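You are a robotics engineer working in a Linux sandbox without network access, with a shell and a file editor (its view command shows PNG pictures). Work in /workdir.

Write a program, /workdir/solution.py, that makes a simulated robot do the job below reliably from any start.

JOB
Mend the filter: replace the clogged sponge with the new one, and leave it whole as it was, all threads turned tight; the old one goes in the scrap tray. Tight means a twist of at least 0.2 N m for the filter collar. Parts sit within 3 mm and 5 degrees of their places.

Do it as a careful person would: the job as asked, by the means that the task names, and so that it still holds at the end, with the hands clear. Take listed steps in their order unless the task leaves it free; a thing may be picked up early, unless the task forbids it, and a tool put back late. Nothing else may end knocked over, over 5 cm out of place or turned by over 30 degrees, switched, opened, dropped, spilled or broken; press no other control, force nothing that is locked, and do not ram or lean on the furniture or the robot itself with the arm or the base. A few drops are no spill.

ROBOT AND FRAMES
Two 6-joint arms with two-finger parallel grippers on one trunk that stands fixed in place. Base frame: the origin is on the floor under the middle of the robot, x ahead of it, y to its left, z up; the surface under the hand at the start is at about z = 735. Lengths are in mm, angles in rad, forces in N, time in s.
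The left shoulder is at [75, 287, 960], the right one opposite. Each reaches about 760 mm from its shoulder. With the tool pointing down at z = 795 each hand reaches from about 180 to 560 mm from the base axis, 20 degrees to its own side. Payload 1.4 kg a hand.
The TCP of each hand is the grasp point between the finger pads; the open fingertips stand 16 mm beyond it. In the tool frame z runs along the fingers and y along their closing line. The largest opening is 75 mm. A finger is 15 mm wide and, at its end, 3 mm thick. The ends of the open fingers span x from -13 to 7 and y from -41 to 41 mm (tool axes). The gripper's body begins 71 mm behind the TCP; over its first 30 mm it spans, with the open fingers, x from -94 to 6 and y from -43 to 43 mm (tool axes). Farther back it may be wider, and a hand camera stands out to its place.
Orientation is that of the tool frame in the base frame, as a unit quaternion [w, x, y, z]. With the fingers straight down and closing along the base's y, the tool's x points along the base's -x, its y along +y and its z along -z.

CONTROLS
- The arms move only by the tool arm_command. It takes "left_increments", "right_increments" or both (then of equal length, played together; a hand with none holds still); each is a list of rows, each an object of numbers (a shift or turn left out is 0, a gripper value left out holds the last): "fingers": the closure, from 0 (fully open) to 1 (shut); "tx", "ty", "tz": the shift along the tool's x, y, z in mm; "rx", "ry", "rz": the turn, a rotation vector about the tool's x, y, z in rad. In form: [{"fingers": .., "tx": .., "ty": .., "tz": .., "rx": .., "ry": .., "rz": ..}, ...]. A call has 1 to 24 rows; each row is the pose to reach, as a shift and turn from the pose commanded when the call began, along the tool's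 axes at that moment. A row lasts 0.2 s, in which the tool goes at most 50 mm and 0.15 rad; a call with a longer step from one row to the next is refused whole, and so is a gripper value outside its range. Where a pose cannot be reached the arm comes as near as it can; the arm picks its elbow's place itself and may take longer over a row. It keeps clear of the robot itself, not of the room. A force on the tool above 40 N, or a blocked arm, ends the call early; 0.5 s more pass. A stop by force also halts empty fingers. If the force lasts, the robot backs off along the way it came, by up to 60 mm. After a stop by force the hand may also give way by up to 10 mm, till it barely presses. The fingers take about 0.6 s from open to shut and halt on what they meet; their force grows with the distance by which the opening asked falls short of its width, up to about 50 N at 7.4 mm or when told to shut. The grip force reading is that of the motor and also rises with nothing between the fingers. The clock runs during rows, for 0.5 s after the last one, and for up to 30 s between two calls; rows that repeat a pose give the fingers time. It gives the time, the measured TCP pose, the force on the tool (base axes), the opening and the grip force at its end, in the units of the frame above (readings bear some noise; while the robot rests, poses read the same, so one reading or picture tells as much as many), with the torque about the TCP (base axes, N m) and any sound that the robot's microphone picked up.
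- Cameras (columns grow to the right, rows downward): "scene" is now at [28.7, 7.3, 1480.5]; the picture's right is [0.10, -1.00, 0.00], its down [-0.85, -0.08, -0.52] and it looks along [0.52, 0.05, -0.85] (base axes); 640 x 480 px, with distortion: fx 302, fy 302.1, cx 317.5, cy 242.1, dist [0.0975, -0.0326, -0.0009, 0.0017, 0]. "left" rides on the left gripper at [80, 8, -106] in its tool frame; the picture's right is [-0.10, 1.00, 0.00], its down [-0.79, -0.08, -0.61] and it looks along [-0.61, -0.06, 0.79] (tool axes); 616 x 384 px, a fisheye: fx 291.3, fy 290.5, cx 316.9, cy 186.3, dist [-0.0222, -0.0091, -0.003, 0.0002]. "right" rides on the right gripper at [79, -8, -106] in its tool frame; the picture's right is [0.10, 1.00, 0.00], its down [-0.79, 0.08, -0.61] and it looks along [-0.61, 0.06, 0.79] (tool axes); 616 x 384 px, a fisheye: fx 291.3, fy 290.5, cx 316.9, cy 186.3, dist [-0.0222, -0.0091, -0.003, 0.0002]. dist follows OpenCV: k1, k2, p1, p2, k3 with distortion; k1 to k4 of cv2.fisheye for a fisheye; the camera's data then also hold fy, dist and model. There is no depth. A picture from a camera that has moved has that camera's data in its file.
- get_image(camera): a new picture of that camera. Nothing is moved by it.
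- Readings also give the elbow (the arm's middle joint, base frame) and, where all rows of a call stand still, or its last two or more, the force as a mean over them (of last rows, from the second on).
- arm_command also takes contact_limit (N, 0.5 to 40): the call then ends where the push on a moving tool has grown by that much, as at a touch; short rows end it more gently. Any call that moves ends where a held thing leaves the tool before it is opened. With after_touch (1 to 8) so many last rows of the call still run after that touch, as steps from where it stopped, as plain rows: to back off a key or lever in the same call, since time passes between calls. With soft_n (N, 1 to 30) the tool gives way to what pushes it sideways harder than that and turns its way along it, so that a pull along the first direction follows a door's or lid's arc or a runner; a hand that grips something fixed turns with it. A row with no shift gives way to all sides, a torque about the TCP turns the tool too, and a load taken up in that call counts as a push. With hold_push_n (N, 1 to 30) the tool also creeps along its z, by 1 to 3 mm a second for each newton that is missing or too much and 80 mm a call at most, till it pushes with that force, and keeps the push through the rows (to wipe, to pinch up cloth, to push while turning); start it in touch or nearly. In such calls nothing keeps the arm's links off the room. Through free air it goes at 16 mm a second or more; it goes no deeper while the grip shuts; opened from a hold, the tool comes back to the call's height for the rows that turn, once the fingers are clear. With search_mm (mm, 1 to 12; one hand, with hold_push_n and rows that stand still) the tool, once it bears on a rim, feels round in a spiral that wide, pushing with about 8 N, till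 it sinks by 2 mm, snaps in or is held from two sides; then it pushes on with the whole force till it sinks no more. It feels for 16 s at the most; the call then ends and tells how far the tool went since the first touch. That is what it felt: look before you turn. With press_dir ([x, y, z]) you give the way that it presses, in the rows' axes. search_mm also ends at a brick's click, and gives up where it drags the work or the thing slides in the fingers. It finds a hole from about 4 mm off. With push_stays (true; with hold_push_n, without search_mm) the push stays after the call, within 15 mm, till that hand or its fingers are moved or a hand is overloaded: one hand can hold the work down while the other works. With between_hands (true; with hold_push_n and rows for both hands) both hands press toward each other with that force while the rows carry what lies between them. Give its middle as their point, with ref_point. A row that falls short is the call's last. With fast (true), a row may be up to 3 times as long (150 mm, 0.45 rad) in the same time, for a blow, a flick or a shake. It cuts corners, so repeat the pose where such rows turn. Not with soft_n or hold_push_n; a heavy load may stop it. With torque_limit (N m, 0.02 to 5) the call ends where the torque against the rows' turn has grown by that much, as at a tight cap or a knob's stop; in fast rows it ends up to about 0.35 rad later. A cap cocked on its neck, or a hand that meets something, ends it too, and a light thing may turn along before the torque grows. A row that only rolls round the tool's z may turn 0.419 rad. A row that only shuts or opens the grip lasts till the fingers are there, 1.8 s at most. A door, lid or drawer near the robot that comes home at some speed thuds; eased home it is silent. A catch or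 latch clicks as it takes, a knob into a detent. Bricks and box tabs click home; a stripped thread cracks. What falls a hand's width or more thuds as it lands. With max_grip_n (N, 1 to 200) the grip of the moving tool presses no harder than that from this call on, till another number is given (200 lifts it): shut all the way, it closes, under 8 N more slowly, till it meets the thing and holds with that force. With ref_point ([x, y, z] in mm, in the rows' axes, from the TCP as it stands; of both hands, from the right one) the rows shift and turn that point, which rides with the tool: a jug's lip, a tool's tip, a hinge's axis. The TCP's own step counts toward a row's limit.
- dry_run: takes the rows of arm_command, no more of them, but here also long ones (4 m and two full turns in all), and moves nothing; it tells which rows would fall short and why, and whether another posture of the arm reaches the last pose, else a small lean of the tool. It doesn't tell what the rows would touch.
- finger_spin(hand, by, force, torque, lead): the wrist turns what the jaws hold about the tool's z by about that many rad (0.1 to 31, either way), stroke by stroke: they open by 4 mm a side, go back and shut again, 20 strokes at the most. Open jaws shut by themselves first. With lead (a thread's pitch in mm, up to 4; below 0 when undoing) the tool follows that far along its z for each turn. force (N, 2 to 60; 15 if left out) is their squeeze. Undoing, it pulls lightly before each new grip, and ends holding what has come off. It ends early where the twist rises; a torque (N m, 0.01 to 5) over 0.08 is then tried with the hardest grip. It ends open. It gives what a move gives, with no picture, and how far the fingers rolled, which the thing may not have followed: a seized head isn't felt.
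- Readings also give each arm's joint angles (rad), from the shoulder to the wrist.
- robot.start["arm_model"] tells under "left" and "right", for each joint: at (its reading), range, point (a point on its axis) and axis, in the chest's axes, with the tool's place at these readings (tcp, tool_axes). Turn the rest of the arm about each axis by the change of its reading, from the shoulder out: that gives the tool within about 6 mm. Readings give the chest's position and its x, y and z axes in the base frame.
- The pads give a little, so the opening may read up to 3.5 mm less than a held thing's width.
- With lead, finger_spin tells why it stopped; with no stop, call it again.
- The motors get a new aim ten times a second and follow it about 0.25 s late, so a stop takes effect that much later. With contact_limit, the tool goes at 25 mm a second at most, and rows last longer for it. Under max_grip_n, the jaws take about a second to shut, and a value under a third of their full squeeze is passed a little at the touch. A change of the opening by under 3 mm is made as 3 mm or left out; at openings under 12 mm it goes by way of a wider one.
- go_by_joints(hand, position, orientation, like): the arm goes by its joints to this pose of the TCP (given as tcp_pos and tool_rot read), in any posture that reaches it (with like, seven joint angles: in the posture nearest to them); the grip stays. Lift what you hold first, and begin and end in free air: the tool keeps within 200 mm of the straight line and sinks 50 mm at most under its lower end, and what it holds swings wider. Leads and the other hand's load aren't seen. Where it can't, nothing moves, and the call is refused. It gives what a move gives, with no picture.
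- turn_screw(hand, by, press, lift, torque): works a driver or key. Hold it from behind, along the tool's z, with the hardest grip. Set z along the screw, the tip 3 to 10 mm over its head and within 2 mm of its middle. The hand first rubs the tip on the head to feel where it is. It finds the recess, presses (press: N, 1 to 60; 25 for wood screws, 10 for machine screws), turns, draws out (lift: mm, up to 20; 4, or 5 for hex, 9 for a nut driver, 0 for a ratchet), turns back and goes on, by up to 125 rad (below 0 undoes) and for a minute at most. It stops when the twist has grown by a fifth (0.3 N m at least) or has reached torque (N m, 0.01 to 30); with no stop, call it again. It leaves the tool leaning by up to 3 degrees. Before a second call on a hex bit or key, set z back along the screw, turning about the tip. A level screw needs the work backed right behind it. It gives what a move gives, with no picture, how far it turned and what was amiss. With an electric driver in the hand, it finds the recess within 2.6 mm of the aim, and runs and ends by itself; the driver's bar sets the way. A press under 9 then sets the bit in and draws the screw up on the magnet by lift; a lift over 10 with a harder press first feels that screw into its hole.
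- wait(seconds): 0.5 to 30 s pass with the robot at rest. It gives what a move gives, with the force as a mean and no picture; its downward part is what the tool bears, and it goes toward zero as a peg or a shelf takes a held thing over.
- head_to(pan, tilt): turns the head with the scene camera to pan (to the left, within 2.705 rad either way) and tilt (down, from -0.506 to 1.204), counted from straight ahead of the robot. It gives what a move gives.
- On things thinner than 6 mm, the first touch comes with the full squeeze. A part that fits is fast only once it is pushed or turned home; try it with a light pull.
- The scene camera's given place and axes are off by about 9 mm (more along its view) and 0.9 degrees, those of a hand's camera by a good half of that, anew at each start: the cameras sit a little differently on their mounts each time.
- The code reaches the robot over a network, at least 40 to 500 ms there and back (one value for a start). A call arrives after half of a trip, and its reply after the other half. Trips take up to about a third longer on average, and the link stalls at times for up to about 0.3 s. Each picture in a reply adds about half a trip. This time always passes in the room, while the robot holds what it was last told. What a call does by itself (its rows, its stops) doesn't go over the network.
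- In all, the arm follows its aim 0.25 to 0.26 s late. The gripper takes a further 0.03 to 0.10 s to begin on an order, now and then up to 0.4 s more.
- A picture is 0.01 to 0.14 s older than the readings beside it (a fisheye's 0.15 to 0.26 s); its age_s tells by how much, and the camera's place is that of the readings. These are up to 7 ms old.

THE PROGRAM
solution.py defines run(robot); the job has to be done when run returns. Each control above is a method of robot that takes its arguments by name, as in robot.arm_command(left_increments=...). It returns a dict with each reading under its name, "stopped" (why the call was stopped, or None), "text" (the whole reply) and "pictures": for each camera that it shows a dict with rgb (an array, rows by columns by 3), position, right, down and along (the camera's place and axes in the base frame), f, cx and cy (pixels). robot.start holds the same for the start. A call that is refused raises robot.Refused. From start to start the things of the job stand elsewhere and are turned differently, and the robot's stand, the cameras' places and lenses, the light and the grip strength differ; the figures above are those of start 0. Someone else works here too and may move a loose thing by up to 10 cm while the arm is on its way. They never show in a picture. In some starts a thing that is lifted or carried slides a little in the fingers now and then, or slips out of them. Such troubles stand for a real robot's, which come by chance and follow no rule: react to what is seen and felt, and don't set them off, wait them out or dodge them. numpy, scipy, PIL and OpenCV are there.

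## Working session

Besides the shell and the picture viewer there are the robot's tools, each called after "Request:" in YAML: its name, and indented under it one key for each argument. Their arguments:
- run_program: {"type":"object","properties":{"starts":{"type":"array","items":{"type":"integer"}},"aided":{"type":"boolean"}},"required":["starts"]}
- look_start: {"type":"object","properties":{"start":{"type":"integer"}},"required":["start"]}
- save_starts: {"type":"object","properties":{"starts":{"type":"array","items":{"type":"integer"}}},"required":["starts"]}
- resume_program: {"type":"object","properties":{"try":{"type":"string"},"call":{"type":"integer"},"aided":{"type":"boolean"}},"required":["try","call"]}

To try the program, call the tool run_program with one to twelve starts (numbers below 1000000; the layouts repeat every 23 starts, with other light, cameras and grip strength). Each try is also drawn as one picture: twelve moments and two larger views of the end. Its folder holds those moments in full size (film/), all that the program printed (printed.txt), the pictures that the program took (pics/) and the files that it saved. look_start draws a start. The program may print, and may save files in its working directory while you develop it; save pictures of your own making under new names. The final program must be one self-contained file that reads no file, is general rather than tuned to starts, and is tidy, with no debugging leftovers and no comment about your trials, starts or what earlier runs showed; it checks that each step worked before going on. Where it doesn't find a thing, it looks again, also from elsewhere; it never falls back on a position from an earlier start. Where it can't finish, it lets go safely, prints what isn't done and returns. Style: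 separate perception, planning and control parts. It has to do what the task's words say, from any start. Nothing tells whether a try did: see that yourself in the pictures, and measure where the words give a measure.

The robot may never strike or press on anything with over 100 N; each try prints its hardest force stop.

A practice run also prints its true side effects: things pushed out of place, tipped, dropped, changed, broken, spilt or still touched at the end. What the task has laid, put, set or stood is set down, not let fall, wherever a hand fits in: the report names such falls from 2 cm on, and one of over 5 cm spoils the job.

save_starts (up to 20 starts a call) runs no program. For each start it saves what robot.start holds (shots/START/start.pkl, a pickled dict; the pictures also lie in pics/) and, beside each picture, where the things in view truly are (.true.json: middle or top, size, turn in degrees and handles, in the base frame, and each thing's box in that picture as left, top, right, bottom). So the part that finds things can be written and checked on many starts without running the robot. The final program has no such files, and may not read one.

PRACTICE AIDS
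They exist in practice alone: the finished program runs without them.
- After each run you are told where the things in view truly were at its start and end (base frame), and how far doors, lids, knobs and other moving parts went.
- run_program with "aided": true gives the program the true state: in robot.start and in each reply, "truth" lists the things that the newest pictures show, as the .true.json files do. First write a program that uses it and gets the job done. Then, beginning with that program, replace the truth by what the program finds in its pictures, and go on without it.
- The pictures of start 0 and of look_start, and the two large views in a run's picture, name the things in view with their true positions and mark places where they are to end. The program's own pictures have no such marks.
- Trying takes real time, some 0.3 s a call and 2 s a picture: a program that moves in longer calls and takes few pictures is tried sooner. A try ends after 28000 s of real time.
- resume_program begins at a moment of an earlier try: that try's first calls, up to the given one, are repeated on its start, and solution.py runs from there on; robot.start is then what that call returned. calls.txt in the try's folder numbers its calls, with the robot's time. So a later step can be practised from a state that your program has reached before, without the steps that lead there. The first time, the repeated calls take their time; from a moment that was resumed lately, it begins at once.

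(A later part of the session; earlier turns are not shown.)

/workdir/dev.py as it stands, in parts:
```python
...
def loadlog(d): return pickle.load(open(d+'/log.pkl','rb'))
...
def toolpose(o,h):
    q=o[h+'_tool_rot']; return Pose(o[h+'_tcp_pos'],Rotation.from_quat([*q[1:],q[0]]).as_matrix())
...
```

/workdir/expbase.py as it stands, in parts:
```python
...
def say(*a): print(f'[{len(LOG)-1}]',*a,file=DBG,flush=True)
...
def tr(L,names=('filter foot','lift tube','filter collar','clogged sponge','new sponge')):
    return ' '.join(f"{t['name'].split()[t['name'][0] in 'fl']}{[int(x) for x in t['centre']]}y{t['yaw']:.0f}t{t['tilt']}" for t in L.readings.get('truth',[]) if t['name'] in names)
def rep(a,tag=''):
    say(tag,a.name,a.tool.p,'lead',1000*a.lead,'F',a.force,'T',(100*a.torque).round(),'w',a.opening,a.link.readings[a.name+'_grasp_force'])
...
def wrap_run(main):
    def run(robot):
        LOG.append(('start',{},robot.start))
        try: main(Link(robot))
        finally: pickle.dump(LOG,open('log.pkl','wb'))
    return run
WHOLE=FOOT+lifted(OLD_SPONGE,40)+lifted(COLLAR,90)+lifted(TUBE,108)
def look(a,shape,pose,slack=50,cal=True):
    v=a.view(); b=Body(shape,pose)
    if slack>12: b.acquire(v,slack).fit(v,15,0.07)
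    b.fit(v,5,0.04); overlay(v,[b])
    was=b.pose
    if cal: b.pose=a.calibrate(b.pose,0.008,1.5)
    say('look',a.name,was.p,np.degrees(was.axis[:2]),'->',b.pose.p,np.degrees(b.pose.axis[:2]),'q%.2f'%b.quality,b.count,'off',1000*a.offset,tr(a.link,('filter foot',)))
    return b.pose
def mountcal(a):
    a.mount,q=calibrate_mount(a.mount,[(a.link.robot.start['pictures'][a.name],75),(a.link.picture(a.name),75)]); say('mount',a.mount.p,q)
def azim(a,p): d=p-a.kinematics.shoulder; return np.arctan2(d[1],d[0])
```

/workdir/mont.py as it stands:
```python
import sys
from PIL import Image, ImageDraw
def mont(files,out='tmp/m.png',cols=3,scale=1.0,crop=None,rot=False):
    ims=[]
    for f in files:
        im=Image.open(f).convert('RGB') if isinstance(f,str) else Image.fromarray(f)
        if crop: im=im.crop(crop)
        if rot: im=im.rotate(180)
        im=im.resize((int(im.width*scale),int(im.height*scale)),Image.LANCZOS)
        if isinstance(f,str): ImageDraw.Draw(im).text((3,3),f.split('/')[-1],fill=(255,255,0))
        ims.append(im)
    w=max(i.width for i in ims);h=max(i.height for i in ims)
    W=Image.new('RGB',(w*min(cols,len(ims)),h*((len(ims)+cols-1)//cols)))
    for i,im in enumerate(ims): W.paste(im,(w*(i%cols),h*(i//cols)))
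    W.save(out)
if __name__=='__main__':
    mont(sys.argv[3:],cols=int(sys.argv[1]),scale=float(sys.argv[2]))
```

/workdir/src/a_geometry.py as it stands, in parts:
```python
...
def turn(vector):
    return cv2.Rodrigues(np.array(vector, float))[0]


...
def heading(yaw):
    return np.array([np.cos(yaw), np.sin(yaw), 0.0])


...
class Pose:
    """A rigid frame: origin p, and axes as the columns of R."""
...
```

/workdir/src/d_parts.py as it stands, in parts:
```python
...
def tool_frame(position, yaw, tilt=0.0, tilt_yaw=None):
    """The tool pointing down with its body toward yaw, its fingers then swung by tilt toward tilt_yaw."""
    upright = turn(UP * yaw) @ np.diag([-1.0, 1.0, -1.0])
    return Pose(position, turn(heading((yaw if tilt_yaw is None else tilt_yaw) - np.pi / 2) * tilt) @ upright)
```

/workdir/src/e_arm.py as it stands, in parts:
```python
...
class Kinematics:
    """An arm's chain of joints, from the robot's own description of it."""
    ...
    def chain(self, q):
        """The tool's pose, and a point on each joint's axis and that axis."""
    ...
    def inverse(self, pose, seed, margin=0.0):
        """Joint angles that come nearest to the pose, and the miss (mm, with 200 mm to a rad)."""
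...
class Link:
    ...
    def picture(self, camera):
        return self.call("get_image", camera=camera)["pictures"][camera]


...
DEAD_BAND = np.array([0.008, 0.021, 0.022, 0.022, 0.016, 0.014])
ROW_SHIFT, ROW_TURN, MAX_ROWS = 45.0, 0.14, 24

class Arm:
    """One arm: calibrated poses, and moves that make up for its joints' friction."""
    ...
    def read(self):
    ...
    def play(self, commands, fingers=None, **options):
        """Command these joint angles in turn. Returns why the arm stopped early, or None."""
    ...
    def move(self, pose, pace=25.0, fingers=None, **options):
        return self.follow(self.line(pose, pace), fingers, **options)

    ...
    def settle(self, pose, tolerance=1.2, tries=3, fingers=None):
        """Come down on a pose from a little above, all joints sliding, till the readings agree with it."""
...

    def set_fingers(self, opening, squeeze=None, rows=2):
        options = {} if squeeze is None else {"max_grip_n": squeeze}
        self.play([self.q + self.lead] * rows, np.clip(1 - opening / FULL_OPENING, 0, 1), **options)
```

```bash
cd /workdir && ls runs/009_start0 runs/009_start0/film && cat runs/009_start0/dbg.txt | cut -c1-220 | tail -60
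```

```text
runs/009_start0:
calls.txt
dbg.txt
film
film.png
log.pkl
ov_005.jpg
ov_007.jpg
ov_009.jpg
ov_013.jpg
ov_023.jpg
ov_024.jpg
ov_026.jpg
ov_030.jpg
pics
printed.txt
solution.py

runs/009_start0/film:
00_0s.png
01_6s.png
02_11s.png
03_18s.png
04_25s.png
05_31s.png
06_38s.png
07_44s.png
08_51s.png
09_57s.png
10_61s.png
11_61s.png
[2] mount [  83.7    5.8 -108.3] 0.8431314619293011
[4] mount [ 76.8  -6.9 -97.8] 0.8271788848068979
[5] look right [430.6  69.3 746.9] [-0.4 -1.4] -> [426.6  58.6 743.8] [-0.1 -0.1] q0.80 218 off [ 0.  -3.4 -0.8 23.  12.1 -1.8] foot[433, 51, 805]y-52t0
[7] look right [431.4  57.  749.7] [-0.9  0.9] -> [429.5  59.1 746.1] [-0.1  0. ] q0.79 330 off [-0.1  6.1 -6.7 22.8  5.3 23.7] foot[433, 51, 805]y-52t0
[9] look right [430.5  56.7 746.1] [-0.1  0.2] -> [431.4  58.9 744.4] [-0.1  0.1] q0.76 454 off [ -0.   16.8 -16.2  21.    4.4  25.8] foot[433, 51, 805]y-52t0
[12] [384.3  31.6 777.6] right [379.   31.1 770.3] lead [ 2.4  6.3  6.6 -6.6  4.8  4.2] F [-0.3 -3.   0.6] T [ 0. -2.  8.] w 0.0 38.3
[13] look right [432.3  63.2 744.6] [-0.  -0.1] -> [432.4  63.8 744.3] [-0.  -0.1] q0.70 440 off [ -0.   18.7 -18.2  21.2   3.7  23.9] foot[437, 55, 805]y-54t0
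[16] [385.2  36.5 773.5] right [385.4  36.5 774. ] lead [ 2.4  6.3  6.6 -6.6  4.8  4.2] F [-0.6 -2.8  1.5] T [ 6. -2.  4.] w 0.0 38.4
[17] z10 right [386.4  37.6 770.7] lead [ -0.7  32.7  18.4 -16.7  -5.1   0.3] F [-1.7 -1.4  7.2] T [-5. 13.  4.] w 0.0 38.8
[18] z0 right [390.4  39.3 769.7] lead [ -0.2  45.6  12.5   9.8 -21.1   1. ] F [-3.3 -3.   8.5] T [-5. 13.  1.] w 0.0 38.1
[19] z-10 right [394.9  42.4 768.6] lead [ -0.7  53.4   9.6  42.9 -37.5   8.2] F [-5.1 -3.8 11.1] T [-4.  3.  2.] w 0.0 38.7
[20] z-20 right [399.7  46.  767.8] lead [ -1.2  61.4  14.7  61.7 -54.1  16. ] F [-4.6 -5.4 12.4] T [-6.  8.  0.] w 0.0 38.0
[21] z-30 right [404.3  49.4 766.8] lead [ -1.4  68.6  17.5  86.2 -70.1  20.9] F [-5.  -6.  13.6] T [-8.  4. -1.] w 0.0 38.4
[22] z-40 right [408.   53.2 766. ] lead [ -2.4  77.4  17.5 113.1 -81.4  26.6] F [-4.7 -4.8 14.5] T [-6.  3.  1.] w 0.0 38.2
[23] look right [451.5  70.9 740.2] [-4.6 -4.6] -> [451.5  70.9 740.2] [-4.6 -4.6] q0.34 473 off [ -0.   18.7 -18.2  21.2   3.7  23.9] foot[464, 70, 805]y-56t0
[24] look left [486.8  49.4 757.3] [-4.1  2. ] -> [457.6  66.4 743.6] [-0.6  0.1] q0.73 206 off [-0.7 -1.1  2.6 67.4 -6.   1.1] foot[464, 70, 805]y-56t0
[26] look left [454.8  62.5 745. ] [-0.9  0.6] -> [451.7  64.  744.3] [-0.3  0.3] q0.74 246 off [ -0.    9.1 -13.   83.9  -6.8  -3.9] foot[465, 70, 805]y-56t0
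[29] [451.7  64.  909.3] left [451.6  64.5 908.7] lead [ 2.4  6.3  6.6 -6.6  4.8  4.2] F [-3.2  2.  -0.7] T [-1.  2. -4.] w 75.0 0.1
[30] look left [450.1  62.6 744.1] [-0.2  0.2] -> [449.4  63.1 744.1] [-0.2  0.1] q0.69 319 off [  0.    8.8 -12.7  85.7  -6.2  -3.1] foot[465, 71, 805]y-56t0
[32] [449.4  63.1 909.1] left [449.8  63.1 908.8] lead [ 2.4  6.3  6.6 -6.6  4.8  4.2] F [-1.8  1.1  0.1] T [ 5. -3. -2.] w 75.0 0.0
[33] grip left [449.9  63.  908.8] lead [ 1.6  5.1  8.6 -7.9  2.6  3.8] F [-1.4  1.4  1. ] T [-3.  7. -6.] w 20.0 37.8
[34] z175 left [449.7  63.6 909.3] lead [ -0.   -0.1 -38.6  39.5  -4.1  -4.1] F [-7.7  5.1 -7.1] T [-28. -34.   1.] w 20.0 37.7
[34]  right [409.1  53.6 766. ] lead [ -2.2  73.2  22.6 115.7 -86.4  25.9] F [-4.  -3.2 13.2] T [-4. -5. -4.] w 0.0 38.4
[34] foot[465, 71, 805]y-57t0 tube[466, 71, 895]y-56t0
[35] z183 left [449.6  63.8 910. ] lead [  0.2 -15.9 -40.4  42.4  -4.1  -2.6] F [-10.1   6.5 -10.1] T [-24. -38.   2.] w 20.0 36.9
[35]  right [409.1  53.9 766. ] lead [ -3.1  71.4  23.2 118.9 -88.4  26.7] F [-3.1 -4.1 13.1] T [ -5.  -5. -14.] w 0.0 38.6
[35] foot[466, 71, 805]y-57t0 tube[466, 71, 895]y-57t0
[36] z191 left [449.3  64.  910.8] lead [  1.1 -31.7 -41.7  43.4  -1.8  -2.5] F [ -9.6   5.9 -13.2] T [-21. -46.   5.] w 20.0 37.5
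[36]  right [409.2  54.  766.1] lead [ -3.1  71.5  23.8 118.3 -88.3  26.8] F [-3.2 -3.4 11.9] T [-9. -7. -9.] w 0.0 37.8
[36] foot[466, 71, 805]y-57t0 tube[466, 71, 895]y-57t0
[37] z199 left [448.7  64.5 911.3] lead [  0.8 -40.5 -56.   53.6  -2.6  -1.4] F [ -9.7   5.1 -15.4] T [-13. -47.   4.] w 20.0 36.9
[37]  right [409.8  54.5 766.1] lead [ -1.7  70.4  24.5 121.2 -84.5  28.7] F [-3.  -2.5 11.8] T [-7. -7. -8.] w 0.0 38.5
[37] foot[466, 71, 805]y-57t0 tube[466, 71, 895]y-57t0
[38] z207 left [449.   66.3 913.6] lead [  1.5 -51.1 -60.5  53.7 -11.3  -2.5] F [-10.5   6.1 -17.9] T [ -6. -58.   5.] w 20.0 37.6
[38]  right [409.9  57.8 767.4] lead [ -2.7  70.   26.6 131.  -75.5  28.8] F [-2.  -1.6 11.4] T [-5. -9. -7.] w 0.0 38.9
[38] foot[466, 75, 807]y-57t1 tube[466, 73, 897]y-57t1
[39] z215 left [450.7  67.7 918.8] lead [  2.  -57.9 -60.   53.2 -21.4   1.2] F [-11.2   7.2 -18.6] T [ -2. -65.   5.] w 20.0 37.6
[39]  right [411.8  61.1 771.5] lead [ -2.9  70.9  31.2 145.8 -75.6  28.2] F [-1.4 -1.7 12.4] T [-5. -9. -8.] w 0.0 38.8
[39] foot[468, 77, 812]y-57t2 tube[468, 74, 902]y-57t2
[40] z223 left [452.2  68.6 924. ] lead [  0.9 -65.7 -58.   51.7 -34.2   1.7] F [-10.8   8.1 -20.8] T [  1. -72.   4.] w 20.0 37.9
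[40]  right [413.8  63.9 775.3] lead [ -2.4  70.5  33.3 165.9 -74.7  33.3] F [-3.3 -1.7 12.6] T [-3. -8. -4.] w 0.0 38.9
[40] foot[470, 80, 817]y-56t3 tube[469, 76, 907]y-56t3
[41] z231 left [453.9  69.8 929. ] lead [  1.5 -71.3 -60.9  53.8 -42.4   5.2] F [-11.5   6.7 -21.5] T [  8. -76.   5.] w 20.0 37.5
[41]  right [415.5  66.8 779.1] lead [ -2.8  70.   36.8 183.4 -75.7  37. ] F [-2.1 -1.6 12.1] T [-1. -5.  1.] w 0.0 38.5
[41] foot[472, 82, 822]y-56t3 tube[471, 77, 911]y-56t3
[42] z239 left [455.6  70.1 934.3] lead [  1.5 -78.4 -59.4  53.6 -48.8   7.8] F [-11.5   8.8 -22.7] T [ 10. -82.   2.] w 20.0 38.2
[42]  right [417.8  68.2 783.2] lead [ -2.4  69.6  39.5 200.6 -81.9  42.5] F [-1.8 -3.5 13.4] T [ 1. -7.  2.] w 0.0 38.7
[42] foot[475, 84, 827]y-57t4 tube[473, 78, 916]y-57t4
[45] foot[475, 84, 827]y-57t4 new[517, -157, 769]y90t0 collar[474, 81, 864]y-57t4 tube[473, 78, 917]y-57t4 clogged[474, 83, 831]y-57t4
```

View /workdir/start0/pics/000_scene.png

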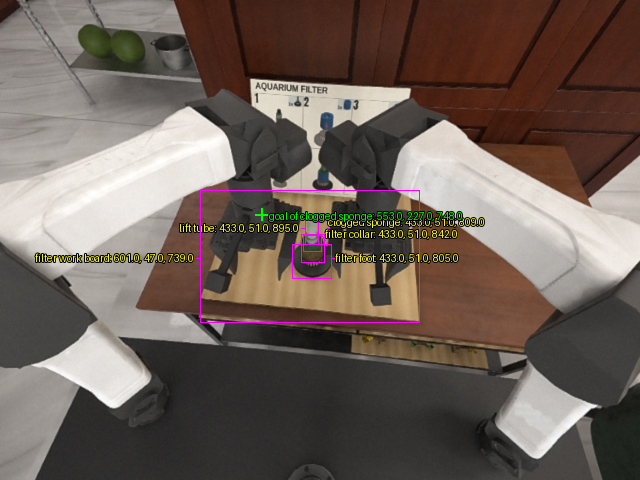

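View /workdir/runs/009_start0/film.png

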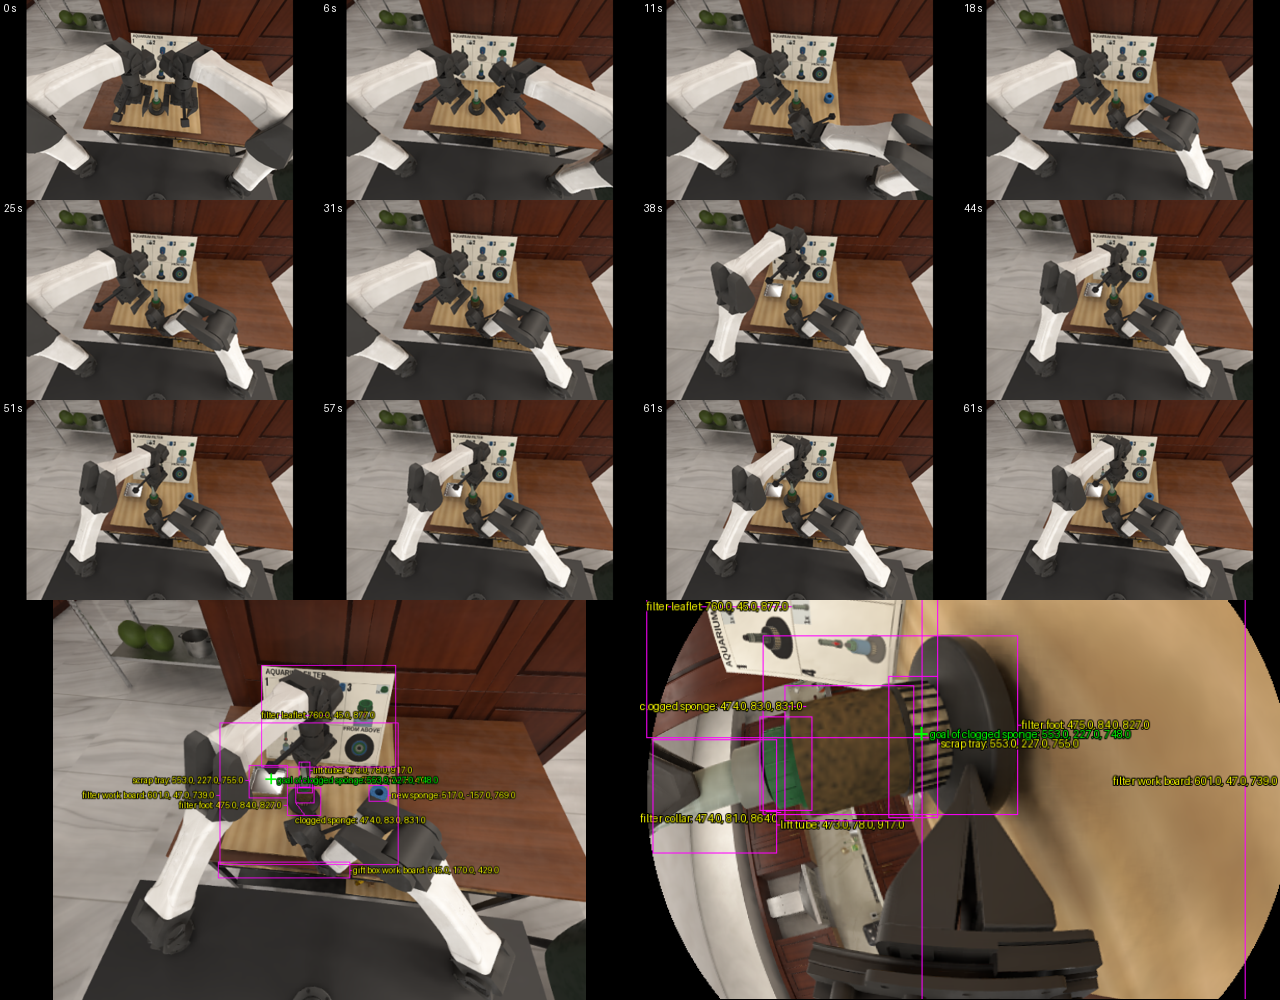

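```bash
cd /workdir && ls runs/009_start0/pics runs/004_start0/pics runs/005_start0/pics| head -120; ./py -c "
import pickle,pprint
d=pickle.load(open('shots/0/start.pkl','rb'))
pprint.pprint(d['arm_model']['left'],width=200)
print(d.keys())
"; cat shots/0/pics/000_scene.true.json | head -c 3000
```

```text
runs/004_start0/pics:
000_left.json
000_left.png
000_right.json
000_right.png
000_scene.json
000_scene.png
003_left.json
003_left.png
004_scene.json
004_scene.png
007_right.json
007_right.png
009_right.json
009_right.png
014_left.json
014_left.png
017_left.json
017_left.png
019_left.json
019_left.png
022_left.json
022_left.png
024_left.json
024_left.png
026_left.json
026_left.png
029_left.json
029_left.png
031_left.json
031_left.png
033_left.json
033_left.png
034_scene.json
034_scene.png

runs/005_start0/pics:
000_left.json
000_left.png
000_right.json
000_right.png
000_scene.json
000_scene.png
005_left.json
005_left.png
007_left.json
007_left.png
009_left.json
009_left.png
012_left.json
012_left.png
014_left.json
014_left.png
018_right.json
018_right.png
020_right.json
020_right.png
022_right.json
022_right.png
025_right.json
025_right.png
027_right.json
027_right.png
089_left.json
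089_left.png
090_right.json
090_right.png
094_left.json
094_left.png
095_scene.json
095_scene.png

runs/009_start0/pics:
000_left.json
000_left.png
000_right.json
000_right.png
000_scene.json
000_scene.png
002_left.json
002_left.png
005_right.json
005_right.png
006_right.json
006_right.png
009_right.json
009_right.png
011_right.json
011_right.png
016_right.json
016_right.png
028_right.json
028_right.png
029_left.json
029_left.png
032_left.json
032_left.png
037_left.json
037_left.png
052_left.json
052_left.png
053_right.json
053_right.png
054_scene.json
054_scene.png
{'at': [0.68801, 0.11851, 0.00017, 1.53467, 1.47253, 1.5687, 0.6744],
 'axis': [[0.0, 0.0, -1.0], [0.635, 0.7725, 0.0], [0.0, 0.0, 0.0], [0.635, 0.7725, 0.0], [0.635, 0.7725, 0.0], [0.7724, -0.6349, 0.0159], [-0.011, 0.0117, 0.9999]],
 'point': [[60.0, 300.0, -40.9], [75.4, 287.3, 0.0], [75.4, 287.3, 0.0], [99.5, 267.5, 262.1], [292.0, 109.3, 301.8], [323.4, 83.5, 228.4], [293.3, 108.1, 192.5]],
 'range': [[-2.58309, 3.01942], [-1.53589, 2.05949], [0.0, 0.0], [0.03491, 3.05433], [-1.53589, 1.53589], [0.03491, 3.10669], [-2.05949, 2.05949]],
 'slides': [False, False, False, False, False, False, False],
 'tcp': [250.8, 107.2, 61.0],
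 'tool_axes': [[-0.9998, 0.0136, -0.0112], [0.0137, 0.9998, -0.0115], [0.011, -0.0117, -0.9999]]}
dict_keys(['stopped', 'text', 'time', 'left_tcp_pos', 'left_tool_rot', 'left_wrist_force', 'left_ft_torque', 'left_grip_width', 'left_grasp_force', 'left_joint angles', 'left_elbow', 'right_tcp_pos', 'right_tool_rot', 'right_wrist_force', 'right_ft_torque', 'right_grip_width', 'right_grasp_force', 'right_joint angles', 'right_elbow', 'chest position', 'chest axes', 'head pan, tilt', 'pictures', 'arm_model'])
{"time_s": 0.0, "things": [{"name": "filter foot", "centre": [433.0, 51.0, 805.0], "size": [110.0, 110.0, 122.0], "yaw": -52.0, "tilt": 0, "foot_top_z": [744.0, 866.0], "box": [292, 244, 331, 278]}, {"name": "new sponge", "centre": [517.0, -157.0, 769.0], "size": [58.0, 58.0, 50.0], "yaw": 90.0, "tilt": 0, "foot_top_z": [744.0, 794.0]}, {"name": "filter collar", "centre": [433.0, 51.0, 842.0], "size": [46.0, 46.0, 16.0], "yaw": -52.0, "tilt": 0, "foot_top_z": [834.0, 850.0], "box": [303, 235, 321, 251]}, {"name": "lift tube", "centre": [433.0, 51.0, 895.0], "size": [31.0, 31.0, 85.0], "yaw": -52.0, "tilt": 0, "foot_top_z": [852.0, 937.0], "box": [305, 214, 318, 244]}, {"name": "clogged sponge", "centre": [433.0, 51.0, 809.0], "size": [58.0, 58.0, 50.0], "yaw": -52.0, "tilt": 0, "foot_top_z": [784.0, 834.0], "box": [301, 234, 324, 262]}, {"name": "airlift scrap", "top": [553.0, 227.0, 748.0], "size": [114.0, 114.0], "yaw": -90.0}, {"name": "scrap tray", "centre": [553.0, 227.0, 755.0], "size": [120.0, 120.0, 22.0], "yaw": -90.0, "tilt": 0, "foot_top_z": [744.0, 766.0]}, {"name": "filter work board", "centre": [601.0, 47.0, 739.0], "size": [550.0, 620.0, 9.0], "yaw": -90.0, "tilt": 0, "foot_top_z": [735.0, 744.0], "box": [200, 190, 419, 322]}]}
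```

```bash
cd /workdir && ./py mont.py 3 0.7 runs/004_start0/pics/0{03_left,07_right,09_right,14_left,04_scene}.png runs/005_start0/pics/0{05_left,18_right,20_right,07_left}.png
```

```text
(no output)
```

View /workdir/tmp/m.png

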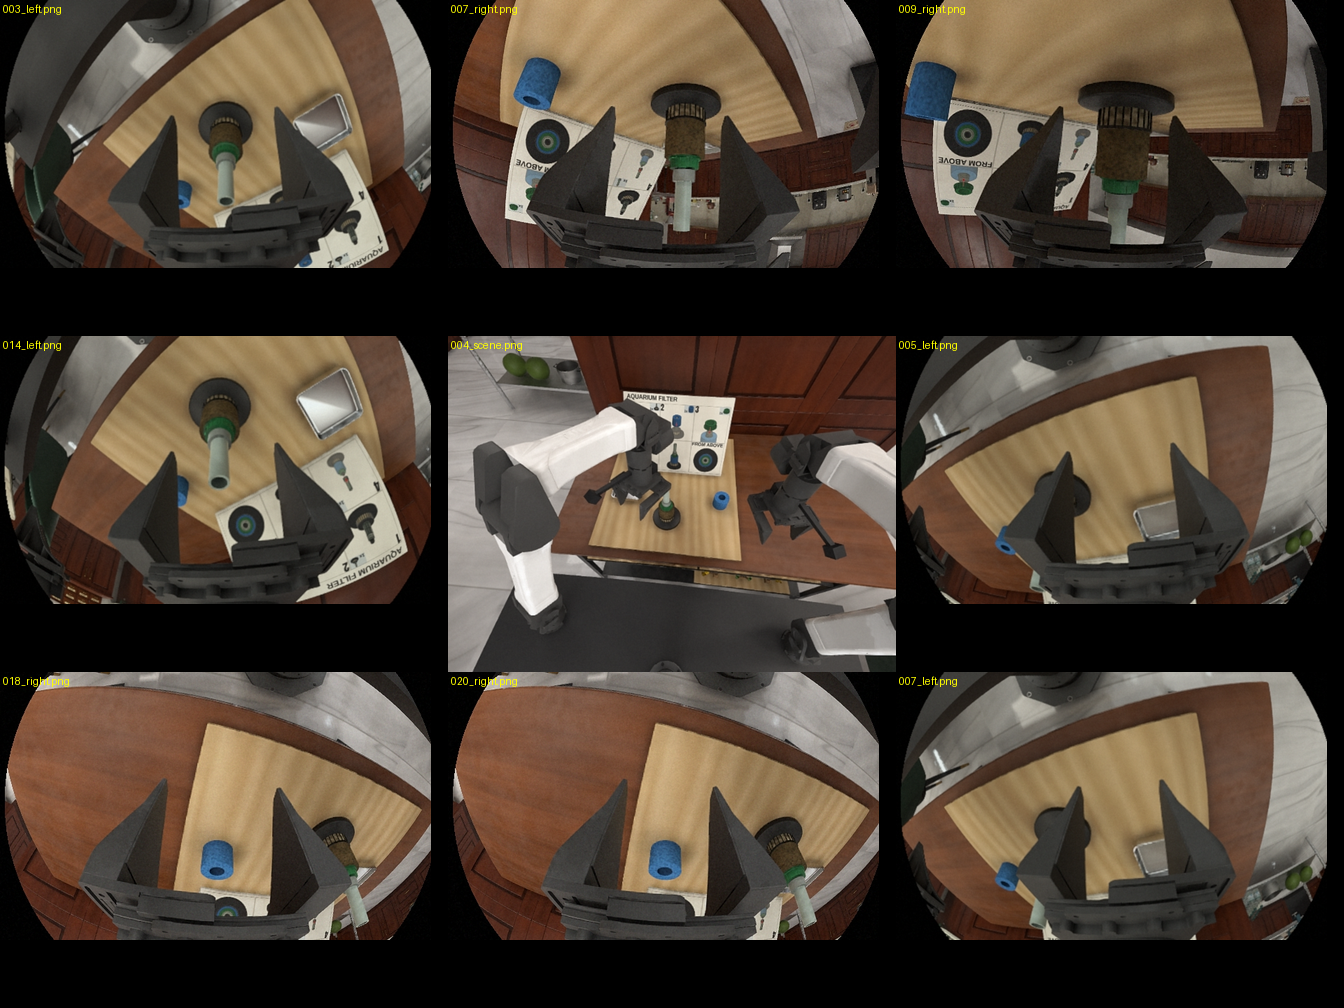

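```bash
cd /workdir && cat > an2.py <<'EOF'
from dev import *
log=loadlog('runs/009_start0')
st=log[0][2]; chest=Pose(st["chest position"], np.array(st["chest axes"]).T)
for h in ('left','right'):
    K=Kinematics(st['arm_model'][h],chest)
    cmd=toolpose(st,h); qc=K.home.copy(); A=[];B=[]
    for i,(n,k,o) in enumerate(log[1:],1):
        if n!='arm_command': continue
        if h+'_increments' in k:
            r=k[h+'_increments'][-1]
            cmd=cmd*Pose([r['tx'],r['ty'],r['tz']],turn([r['rx'],r['ry'],r['rz']]))
        q=K.inverse(toolpose(o,h),np.array(o[h+'_joint angles'])[K.used],-.1)[0]
        qc=K.inverse(cmd,q,-.1)[0]
        T,P,X=K.chain(q); J=np.vstack([np.cross(X,T.p-P).T/1000,X.T])
        tau=-J.T@np.r_[o[h+'_wrist_force'],o[h+'_ft_torque']]
        A.append(qc-q);B.append(tau)
        if i>15: print(h,i,(1000*(qc-q)).round(),tau.round(2))
    A=np.array(A);B=np.array(B)
    for j in range(6):
        print(h,j,np.polyfit(A[:,j],B[:,j],1))
EOF
./py an2.py | cut -c1-150 | awk 'NR%2==0 || NF<6'
```

```text
left 17 [-2. -8.  1. -5. -7. -7.] [ 0.01  0.07  0.44  0.3  -0.02 -0.05]
left 19 [-2. -8.  0. -5. -7. -6.] [-0.26 -0.25  0.2   0.37  0.11 -0.07]
left 21 [-2. -8.  0. -5. -7. -6.] [-0.03 -0.2   0.31  0.43  0.03 -0.06]
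left 25 [-1. 15. -8.  8. -5. -5.] [ 0.07  0.03 -0.14 -0.18 -0.05  0.  ]
left 28 [ 3. 10. -0. -6.  3.  2.] [ 0.27 -0.36 -1.04 -0.91 -0.1   0.05]
left 31 [ 3. 14.  2. -6.  3.  6.] [ 0.08 -0.1  -0.71 -0.7  -0.04  0.05]
left 33 [ 3. 18. -5.  3. -0.  1.] [ 0.16  0.32 -0.24 -0.47 -0.    0.05]
left 35 [  1.  -2. -56.  54.  -7.  -6.] [ 0.18 -4.7  -5.45 -2.79 -0.04 -0.03]
left 37 [  2. -26. -74.  66.  -5.  -4.] [-0.26 -7.01 -6.5  -2.59 -0.01 -0.05]
left 39 [  3. -41. -81.  67. -24.  -2.] [ 0.28 -8.38 -7.61 -3.06 -0.32  0.  ]
left 41 [  2. -53. -85.  69. -45.   2.] [ 0.05 -9.56 -8.05 -3.01 -0.28 -0.03]
left 0 [38.12  0.07]
left 1 [138.97  -0.77]
left 2 [96.19  0.13]
left 3 [-42.47  -0.15]
left 4 [10.13  0.03]
left 5 [8.87 0.01]
right 16 [  4.  12.  -5. -10.   7.   4.] [ 0.67  0.24 -0.56 -0.18 -0.38 -0.01]
right 18 [  2.  51.   0.   7. -19.   1.] [-0.14  2.88  0.53  0.42 -0.66  0.15]
right 20 [  0.  67.   2.  60. -52.  16.] [ 0.24  4.25  0.62  0.77 -1.22  0.28]
right 22 [ -1.  82.   4. 113. -79.  26.] [-0.    5.45  1.44  1.38 -1.29  0.43]
right 27 [ -1.  79.   6. 116. -84.  26.] [ 0.25  5.09  1.28  1.28 -1.34  0.4 ]
right 29 [ -1.  79.   7. 116. -83.  26.] [ 0.2   5.03  1.38  1.32 -1.27  0.35]
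right 32 [ -1.  78.   8. 116. -84.  26.] [ 0.82  4.77  1.41  1.26 -1.38  0.39]
right 34 [ -1.  78.   9. 115. -84.  26.] [-0.26  5.24  1.78  1.46 -1.11  0.4 ]
right 36 [ -2.  76.  10. 118. -86.  27.] [ 0.14  4.65  1.49  1.26 -1.17  0.39]
right 38 [ -1.  75.  13. 131. -73.  29.] [-0.09  4.91  2.23  1.55 -0.91  0.41]
right 40 [ -1.  75.  19. 166. -73.  33.] [-0.56  5.46  2.4   1.75 -0.83  0.44]
right 42 [ -1.  74.  26. 200. -80.  42.] [ 0.57  5.85  2.5   1.91 -1.15  0.5 ]
right 0 [19.99  0.08]
right 1 [67.24 -0.08]
right 2 [107.36   0.44]
right 3 [9.85 0.16]
right 4 [12.48 -0.19]
right 5 [12.    0.06]
```

```bash
cd /workdir && ./py - <<'EOF'
from dev import *
log=loadlog('runs/009_start0')
for i in range(28,43):
    n,k,o=log[i]
    if n=='arm_command': print(i,o['left_joint angles'],o['left_wrist_force'],o['left_ft_torque'],o['right_joint angles'],o['time'])
print(log[41][2]['text']); print(log[41][1])
EOF
cat runs/009_start0/printed.txt | tail -20
```

```text
28 [0.539, 0.682, 0.0, 1.161, 0.962, 1.567, -0.04] [-2.8, 2.4, -0.4] [0.01, 0.01, -0.03] [1.012, 0.848, 0.0, 2.094, -0.745, 2.007, -1.255] 41.8
29 [0.541, 0.681, 0.0, 1.18, 0.951, 1.562, -0.044] [-3.2, 2.0, -0.7] [-0.01, 0.02, -0.04] [1.012, 0.85, 0.0, 2.094, -0.747, 2.007, -1.255] 44.0
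31 [0.548, 0.672, 0.0, 1.18, 0.949, 1.569, -0.04] [-2.3, 1.7, 0.1] [0.02, 0.01, -0.04] [1.012, 0.85, 0.0, 2.093, -0.747, 2.007, -1.255] 46.6
32 [0.546, 0.672, 0.0, 1.194, 0.939, 1.569, -0.033] [-1.8, 1.1, 0.1] [0.05, -0.03, -0.02] [1.012, 0.85, 0.0, 2.093, -0.747, 2.007, -1.255] 48.8
33 [0.546, 0.672, 0.0, 1.194, 0.939, 1.569, -0.033] [-1.4, 1.4, 1.0] [-0.03, 0.07, -0.06] [1.012, 0.85, 0.0, 2.093, -0.747, 2.009, -1.255] 51.2
34 [0.546, 0.675, 0.0, 1.183, 0.951, 1.569, -0.035] [-7.7, 5.1, -7.1] [-0.28, -0.34, 0.01] [1.012, 0.85, 0.0, 2.093, -0.747, 2.009, -1.255] 52.2
35 [0.546, 0.691, 0.0, 1.155, 0.977, 1.569, -0.035] [-10.1, 6.5, -10.1] [-0.24, -0.38, 0.02] [1.012, 0.852, 0.0, 2.091, -0.749, 2.009, -1.255] 53.2
36 [0.545, 0.709, 0.0, 1.124, 1.007, 1.569, -0.035] [-9.6, 5.9, -13.2] [-0.21, -0.46, 0.05] [1.012, 0.852, 0.0, 2.091, -0.749, 2.009, -1.255] 54.1
37 [0.546, 0.723, 0.0, 1.098, 1.035, 1.569, -0.035] [-9.7, 5.1, -15.4] [-0.13, -0.47, 0.04] [1.012, 0.852, 0.0, 2.091, -0.752, 2.005, -1.255] 55.1
38 [0.545, 0.737, 0.0, 1.061, 1.07, 1.578, -0.035] [-10.5, 6.1, -17.9] [-0.06, -0.58, 0.05] [1.012, 0.852, 0.0, 2.087, -0.759, 1.997, -1.255] 56.1
39 [0.545, 0.75, 0.0, 1.019, 1.107, 1.588, -0.038] [-11.2, 7.2, -18.6] [-0.02, -0.65, 0.05] [1.012, 0.852, 0.0, 2.084, -0.778, 1.997, -1.257] 57.1
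40 [0.545, 0.766, 0.0, 0.97, 1.145, 1.6, -0.038] [-10.8, 8.1, -20.8] [0.01, -0.72, 0.04] [1.012, 0.852, 0.0, 2.08, -0.798, 1.995, -1.26] 58.1
41 [0.545, 0.784, 0.0, 0.92, 1.185, 1.609, -0.042] [-11.5, 6.7, -21.5] [0.08, -0.76, 0.05] [1.012, 0.852, 0.0, 2.079, -0.813, 1.997, -1.265] 59.1
42 [0.545, 0.806, 0.0, 0.86, 1.229, 1.614, -0.045] [-11.5, 8.8, -22.7] [0.1, -0.82, 0.02] [1.012, 0.852, 0.0, 2.075, -0.831, 2.002, -1.271] 60.2
time: 59.1
left_tcp_pos: [470.1, 61.0, 930.3]
left_tool_rot: [0.127, 0.285, 0.95, -0.013]
left_wrist_force: [-11.5, 6.7, -21.5]
left_ft_torque: [0.08, -0.76, 0.05]
left_grip_width: 20.0
left_grasp_force: 37.5
left_joint angles: [0.545, 0.784, 0.0, 0.92, 1.185, 1.609, -0.042]
left_elbow: [236.0, 193.1, 1147.3]
right_tcp_pos: [415.5, 67.1, 787.3]
right_tool_rot: [-0.452, 0.73, -0.451, 0.243]
right_wrist_force: [-2.1, -1.6, 12.1]
right_ft_torque: [-0.01, -0.05, 0.01]
right_grip_width: 0.0
right_grasp_force: 38.5
right_joint angles: [1.012, 0.852, 0.0, 2.079, -0.813, 1.997, -1.265]
right_elbow: [176.1, -115.1, 1134.1]
left joints allow a turn about the tool's z of: [2.094, -2.094]
chest position: [0.1, -0.1, 959.9]
chest axes: [[1.0, 0.0, -0.0001], [0.0, 1.0, 0.0], [0.0001, 0.0, 1.0]]
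head pan, tilt: [0.098, 1.021]
{'left_increments': [{'tx': -2.665079070102365, 'ty': 0.06888547004461998, 'tz': -7.572800410781724, 'rx': -7.460584195074293e-08, 'ry': -1.9146407230963037e-06, 'rz': 1.9637531053522897e-09}, {'tx': -2.665079070102365, 'ty': 0.06888547004461998, 'tz': -7.572800410781724, 'rx': -7.460584195074293e-08, 'ry': -1.9146407230963037e-06, 'rz': 1.9637531053522897e-09}]}
```

```bash
cd /workdir && ./py - <<'EOF'
import re
s=open('src/e_arm.py').read()
s=s.replace("ROW_SHIFT, ROW_TURN","STIFFNESS = np.array([80.0, 80.0, 80.0, 10.0, 10.0, 10.0])  # N m of torque to a rad of lead\nROW_SHIFT, ROW_TURN",1)
s=s.replace("    def set_fingers(",'''    def straining(self, force, moment=(0, 0, 0), q=None):
        """The lead of each joint that makes the tool exert a force (N) and a moment (N m)."""
        tool, points, axes = self.kinematics.chain((self.q if q is None else q) + self.offset)
        return (np.cross(axes, tool.p - points) @ force / 1000 + axes @ moment) / STIFFNESS

    def set_fingers(''',1)
open('src/e_arm.py','w').write(s)
EOF
cat > solution.py <<'EOF'
exec(open('/workdir/expbase.py').read())
def main(L):
    l=Arm(L,'left'); r=Arm(L,'right')
    F=np.array([t for t in L.robot.start['truth'] if t['name']=='filter foot'][0]['centre'])-(0,0,61)
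    al,ar=azim(l,F),azim(r,F)
    l.move(tool_frame(F-heading(al)*170+UP*250,al,0.15),35); mountcal(l)
    r.move(tool_frame(F-heading(ar)*220+UP*250,ar,0.15),35); mountcal(r)
    Fr=look(r,WHOLE,Pose(F))
    def hp(d,z,t=1.3): return tool_frame(Fr.p-heading(ar)*d+UP*z,ar,t)
    r.move(hp(130,170,0.9)); Fr=look(r,WHOLE,Fr)
    r.move(hp(70,120)); Fr=look(r,WHOLE,Fr,20)
    r.settle(hp(50,104)); rep(r,str(hp(50,104).p)); Fr=look(r,WHOLE,Fr,10)
    r.move(hp(4,110)); r.settle(hp(4,103)); rep(r,str(hp(4,103).p)); Fr=look(r,WHOLE,Fr,10)
    r.settle(hp(4,102)); rep(r,str(hp(4,102).p))
    r.set_fingers(0,40); rep(r,'grip'); say(tr(L))
    Fr=look(r,WHOLE,Fr,10,False)
    Fl=look(l,WHOLE,Pose(F))
    l.move(tool_frame(Fl.p+UP*235-heading(al)*20,al,0.25)); Fl=look(l,WHOLE,Fl,20)
    g=lambda z: tool_frame(Fl.p+UP*z,al,0.25)
    l.move(g(205)); l.settle(g(175)); rep(l,str(g(175).p)); Fl=look(l,WHOLE,Fl,10)
    l.settle(g(175)); rep(l,str(g(175).p))
    l.set_fingers(0,45); rep(l,'grip')
    L.picture('scene')
    qr,ql=r.q.copy(),l.q.copy(); z0=l.tool.p[2]
    for f in np.arange(4,45,3.):
        r.play([qr+r.straining(-UP*f,q=qr)]*2); rep(r,f'f{f}')
        l.play([ql+l.straining(UP*f,q=ql)]*2); rep(l,f'f{f}'); say(tr(L,('filter foot','lift tube')))
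        if l.tool.p[2]>z0+25: break
    L.picture('left');L.picture('right');L.picture('scene'); say(tr(L))
run=wrap_run(main)
EOF
```

```text
(no output)
```

Request:
run_program:
  starts: [0]
  aided: true

```text
start 0: the program ran to its end; ended at 93 s after 64 calls; force stops 0; side effects: airlift collar is still touched; airlift tube is still touched; picture: runs/010_start0/film.png
truly, at the start (base frame, mm): filter foot middle [433.0, 51.0, 805.0], turned -52.0 degrees; new sponge middle [517.0, -157.0, 769.0], turned 90.0 degrees; filter collar middle [433.0, 51.0, 842.0], turned -52.0 degrees; lift tube middle [433.0, 51.0, 895.0], turned -52.0 degrees; clogged sponge middle [433.0, 51.0, 809.0], turned -52.0 degrees; airlift scrap top [553.0, 227.0, 748.0], turned -90.0 degrees; scrap tray middle [553.0, 227.0, 755.0], turned -90.0 degrees; filter work board middle [601.0, 47.0, 739.0], turned -90.0 degrees
truly, at the end (base frame, mm): filter foot middle [427.0, 49.0, 805.0], turned -57.0 degrees; new sponge middle [517.0, -157.0, 769.0], turned 90.0 degrees; filter collar middle [427.0, 49.0, 842.0], turned -54.0 degrees; lift tube middle [427.0, 49.0, 895.0], turned -56.0 degrees; clogged sponge middle [428.0, 49.0, 809.0], turned -57.0 degrees; airlift scrap top [553.0, 227.0, 748.0], turned -90.0 degrees; filter work board middle [601.0, 47.0, 739.0], turned -90.0 degrees; scrap tray middle [553.0, 227.0, 755.0], turned -90.0 degrees; filter leaflet middle [760.0, 45.0, 877.0], turned -90.0 degrees
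```

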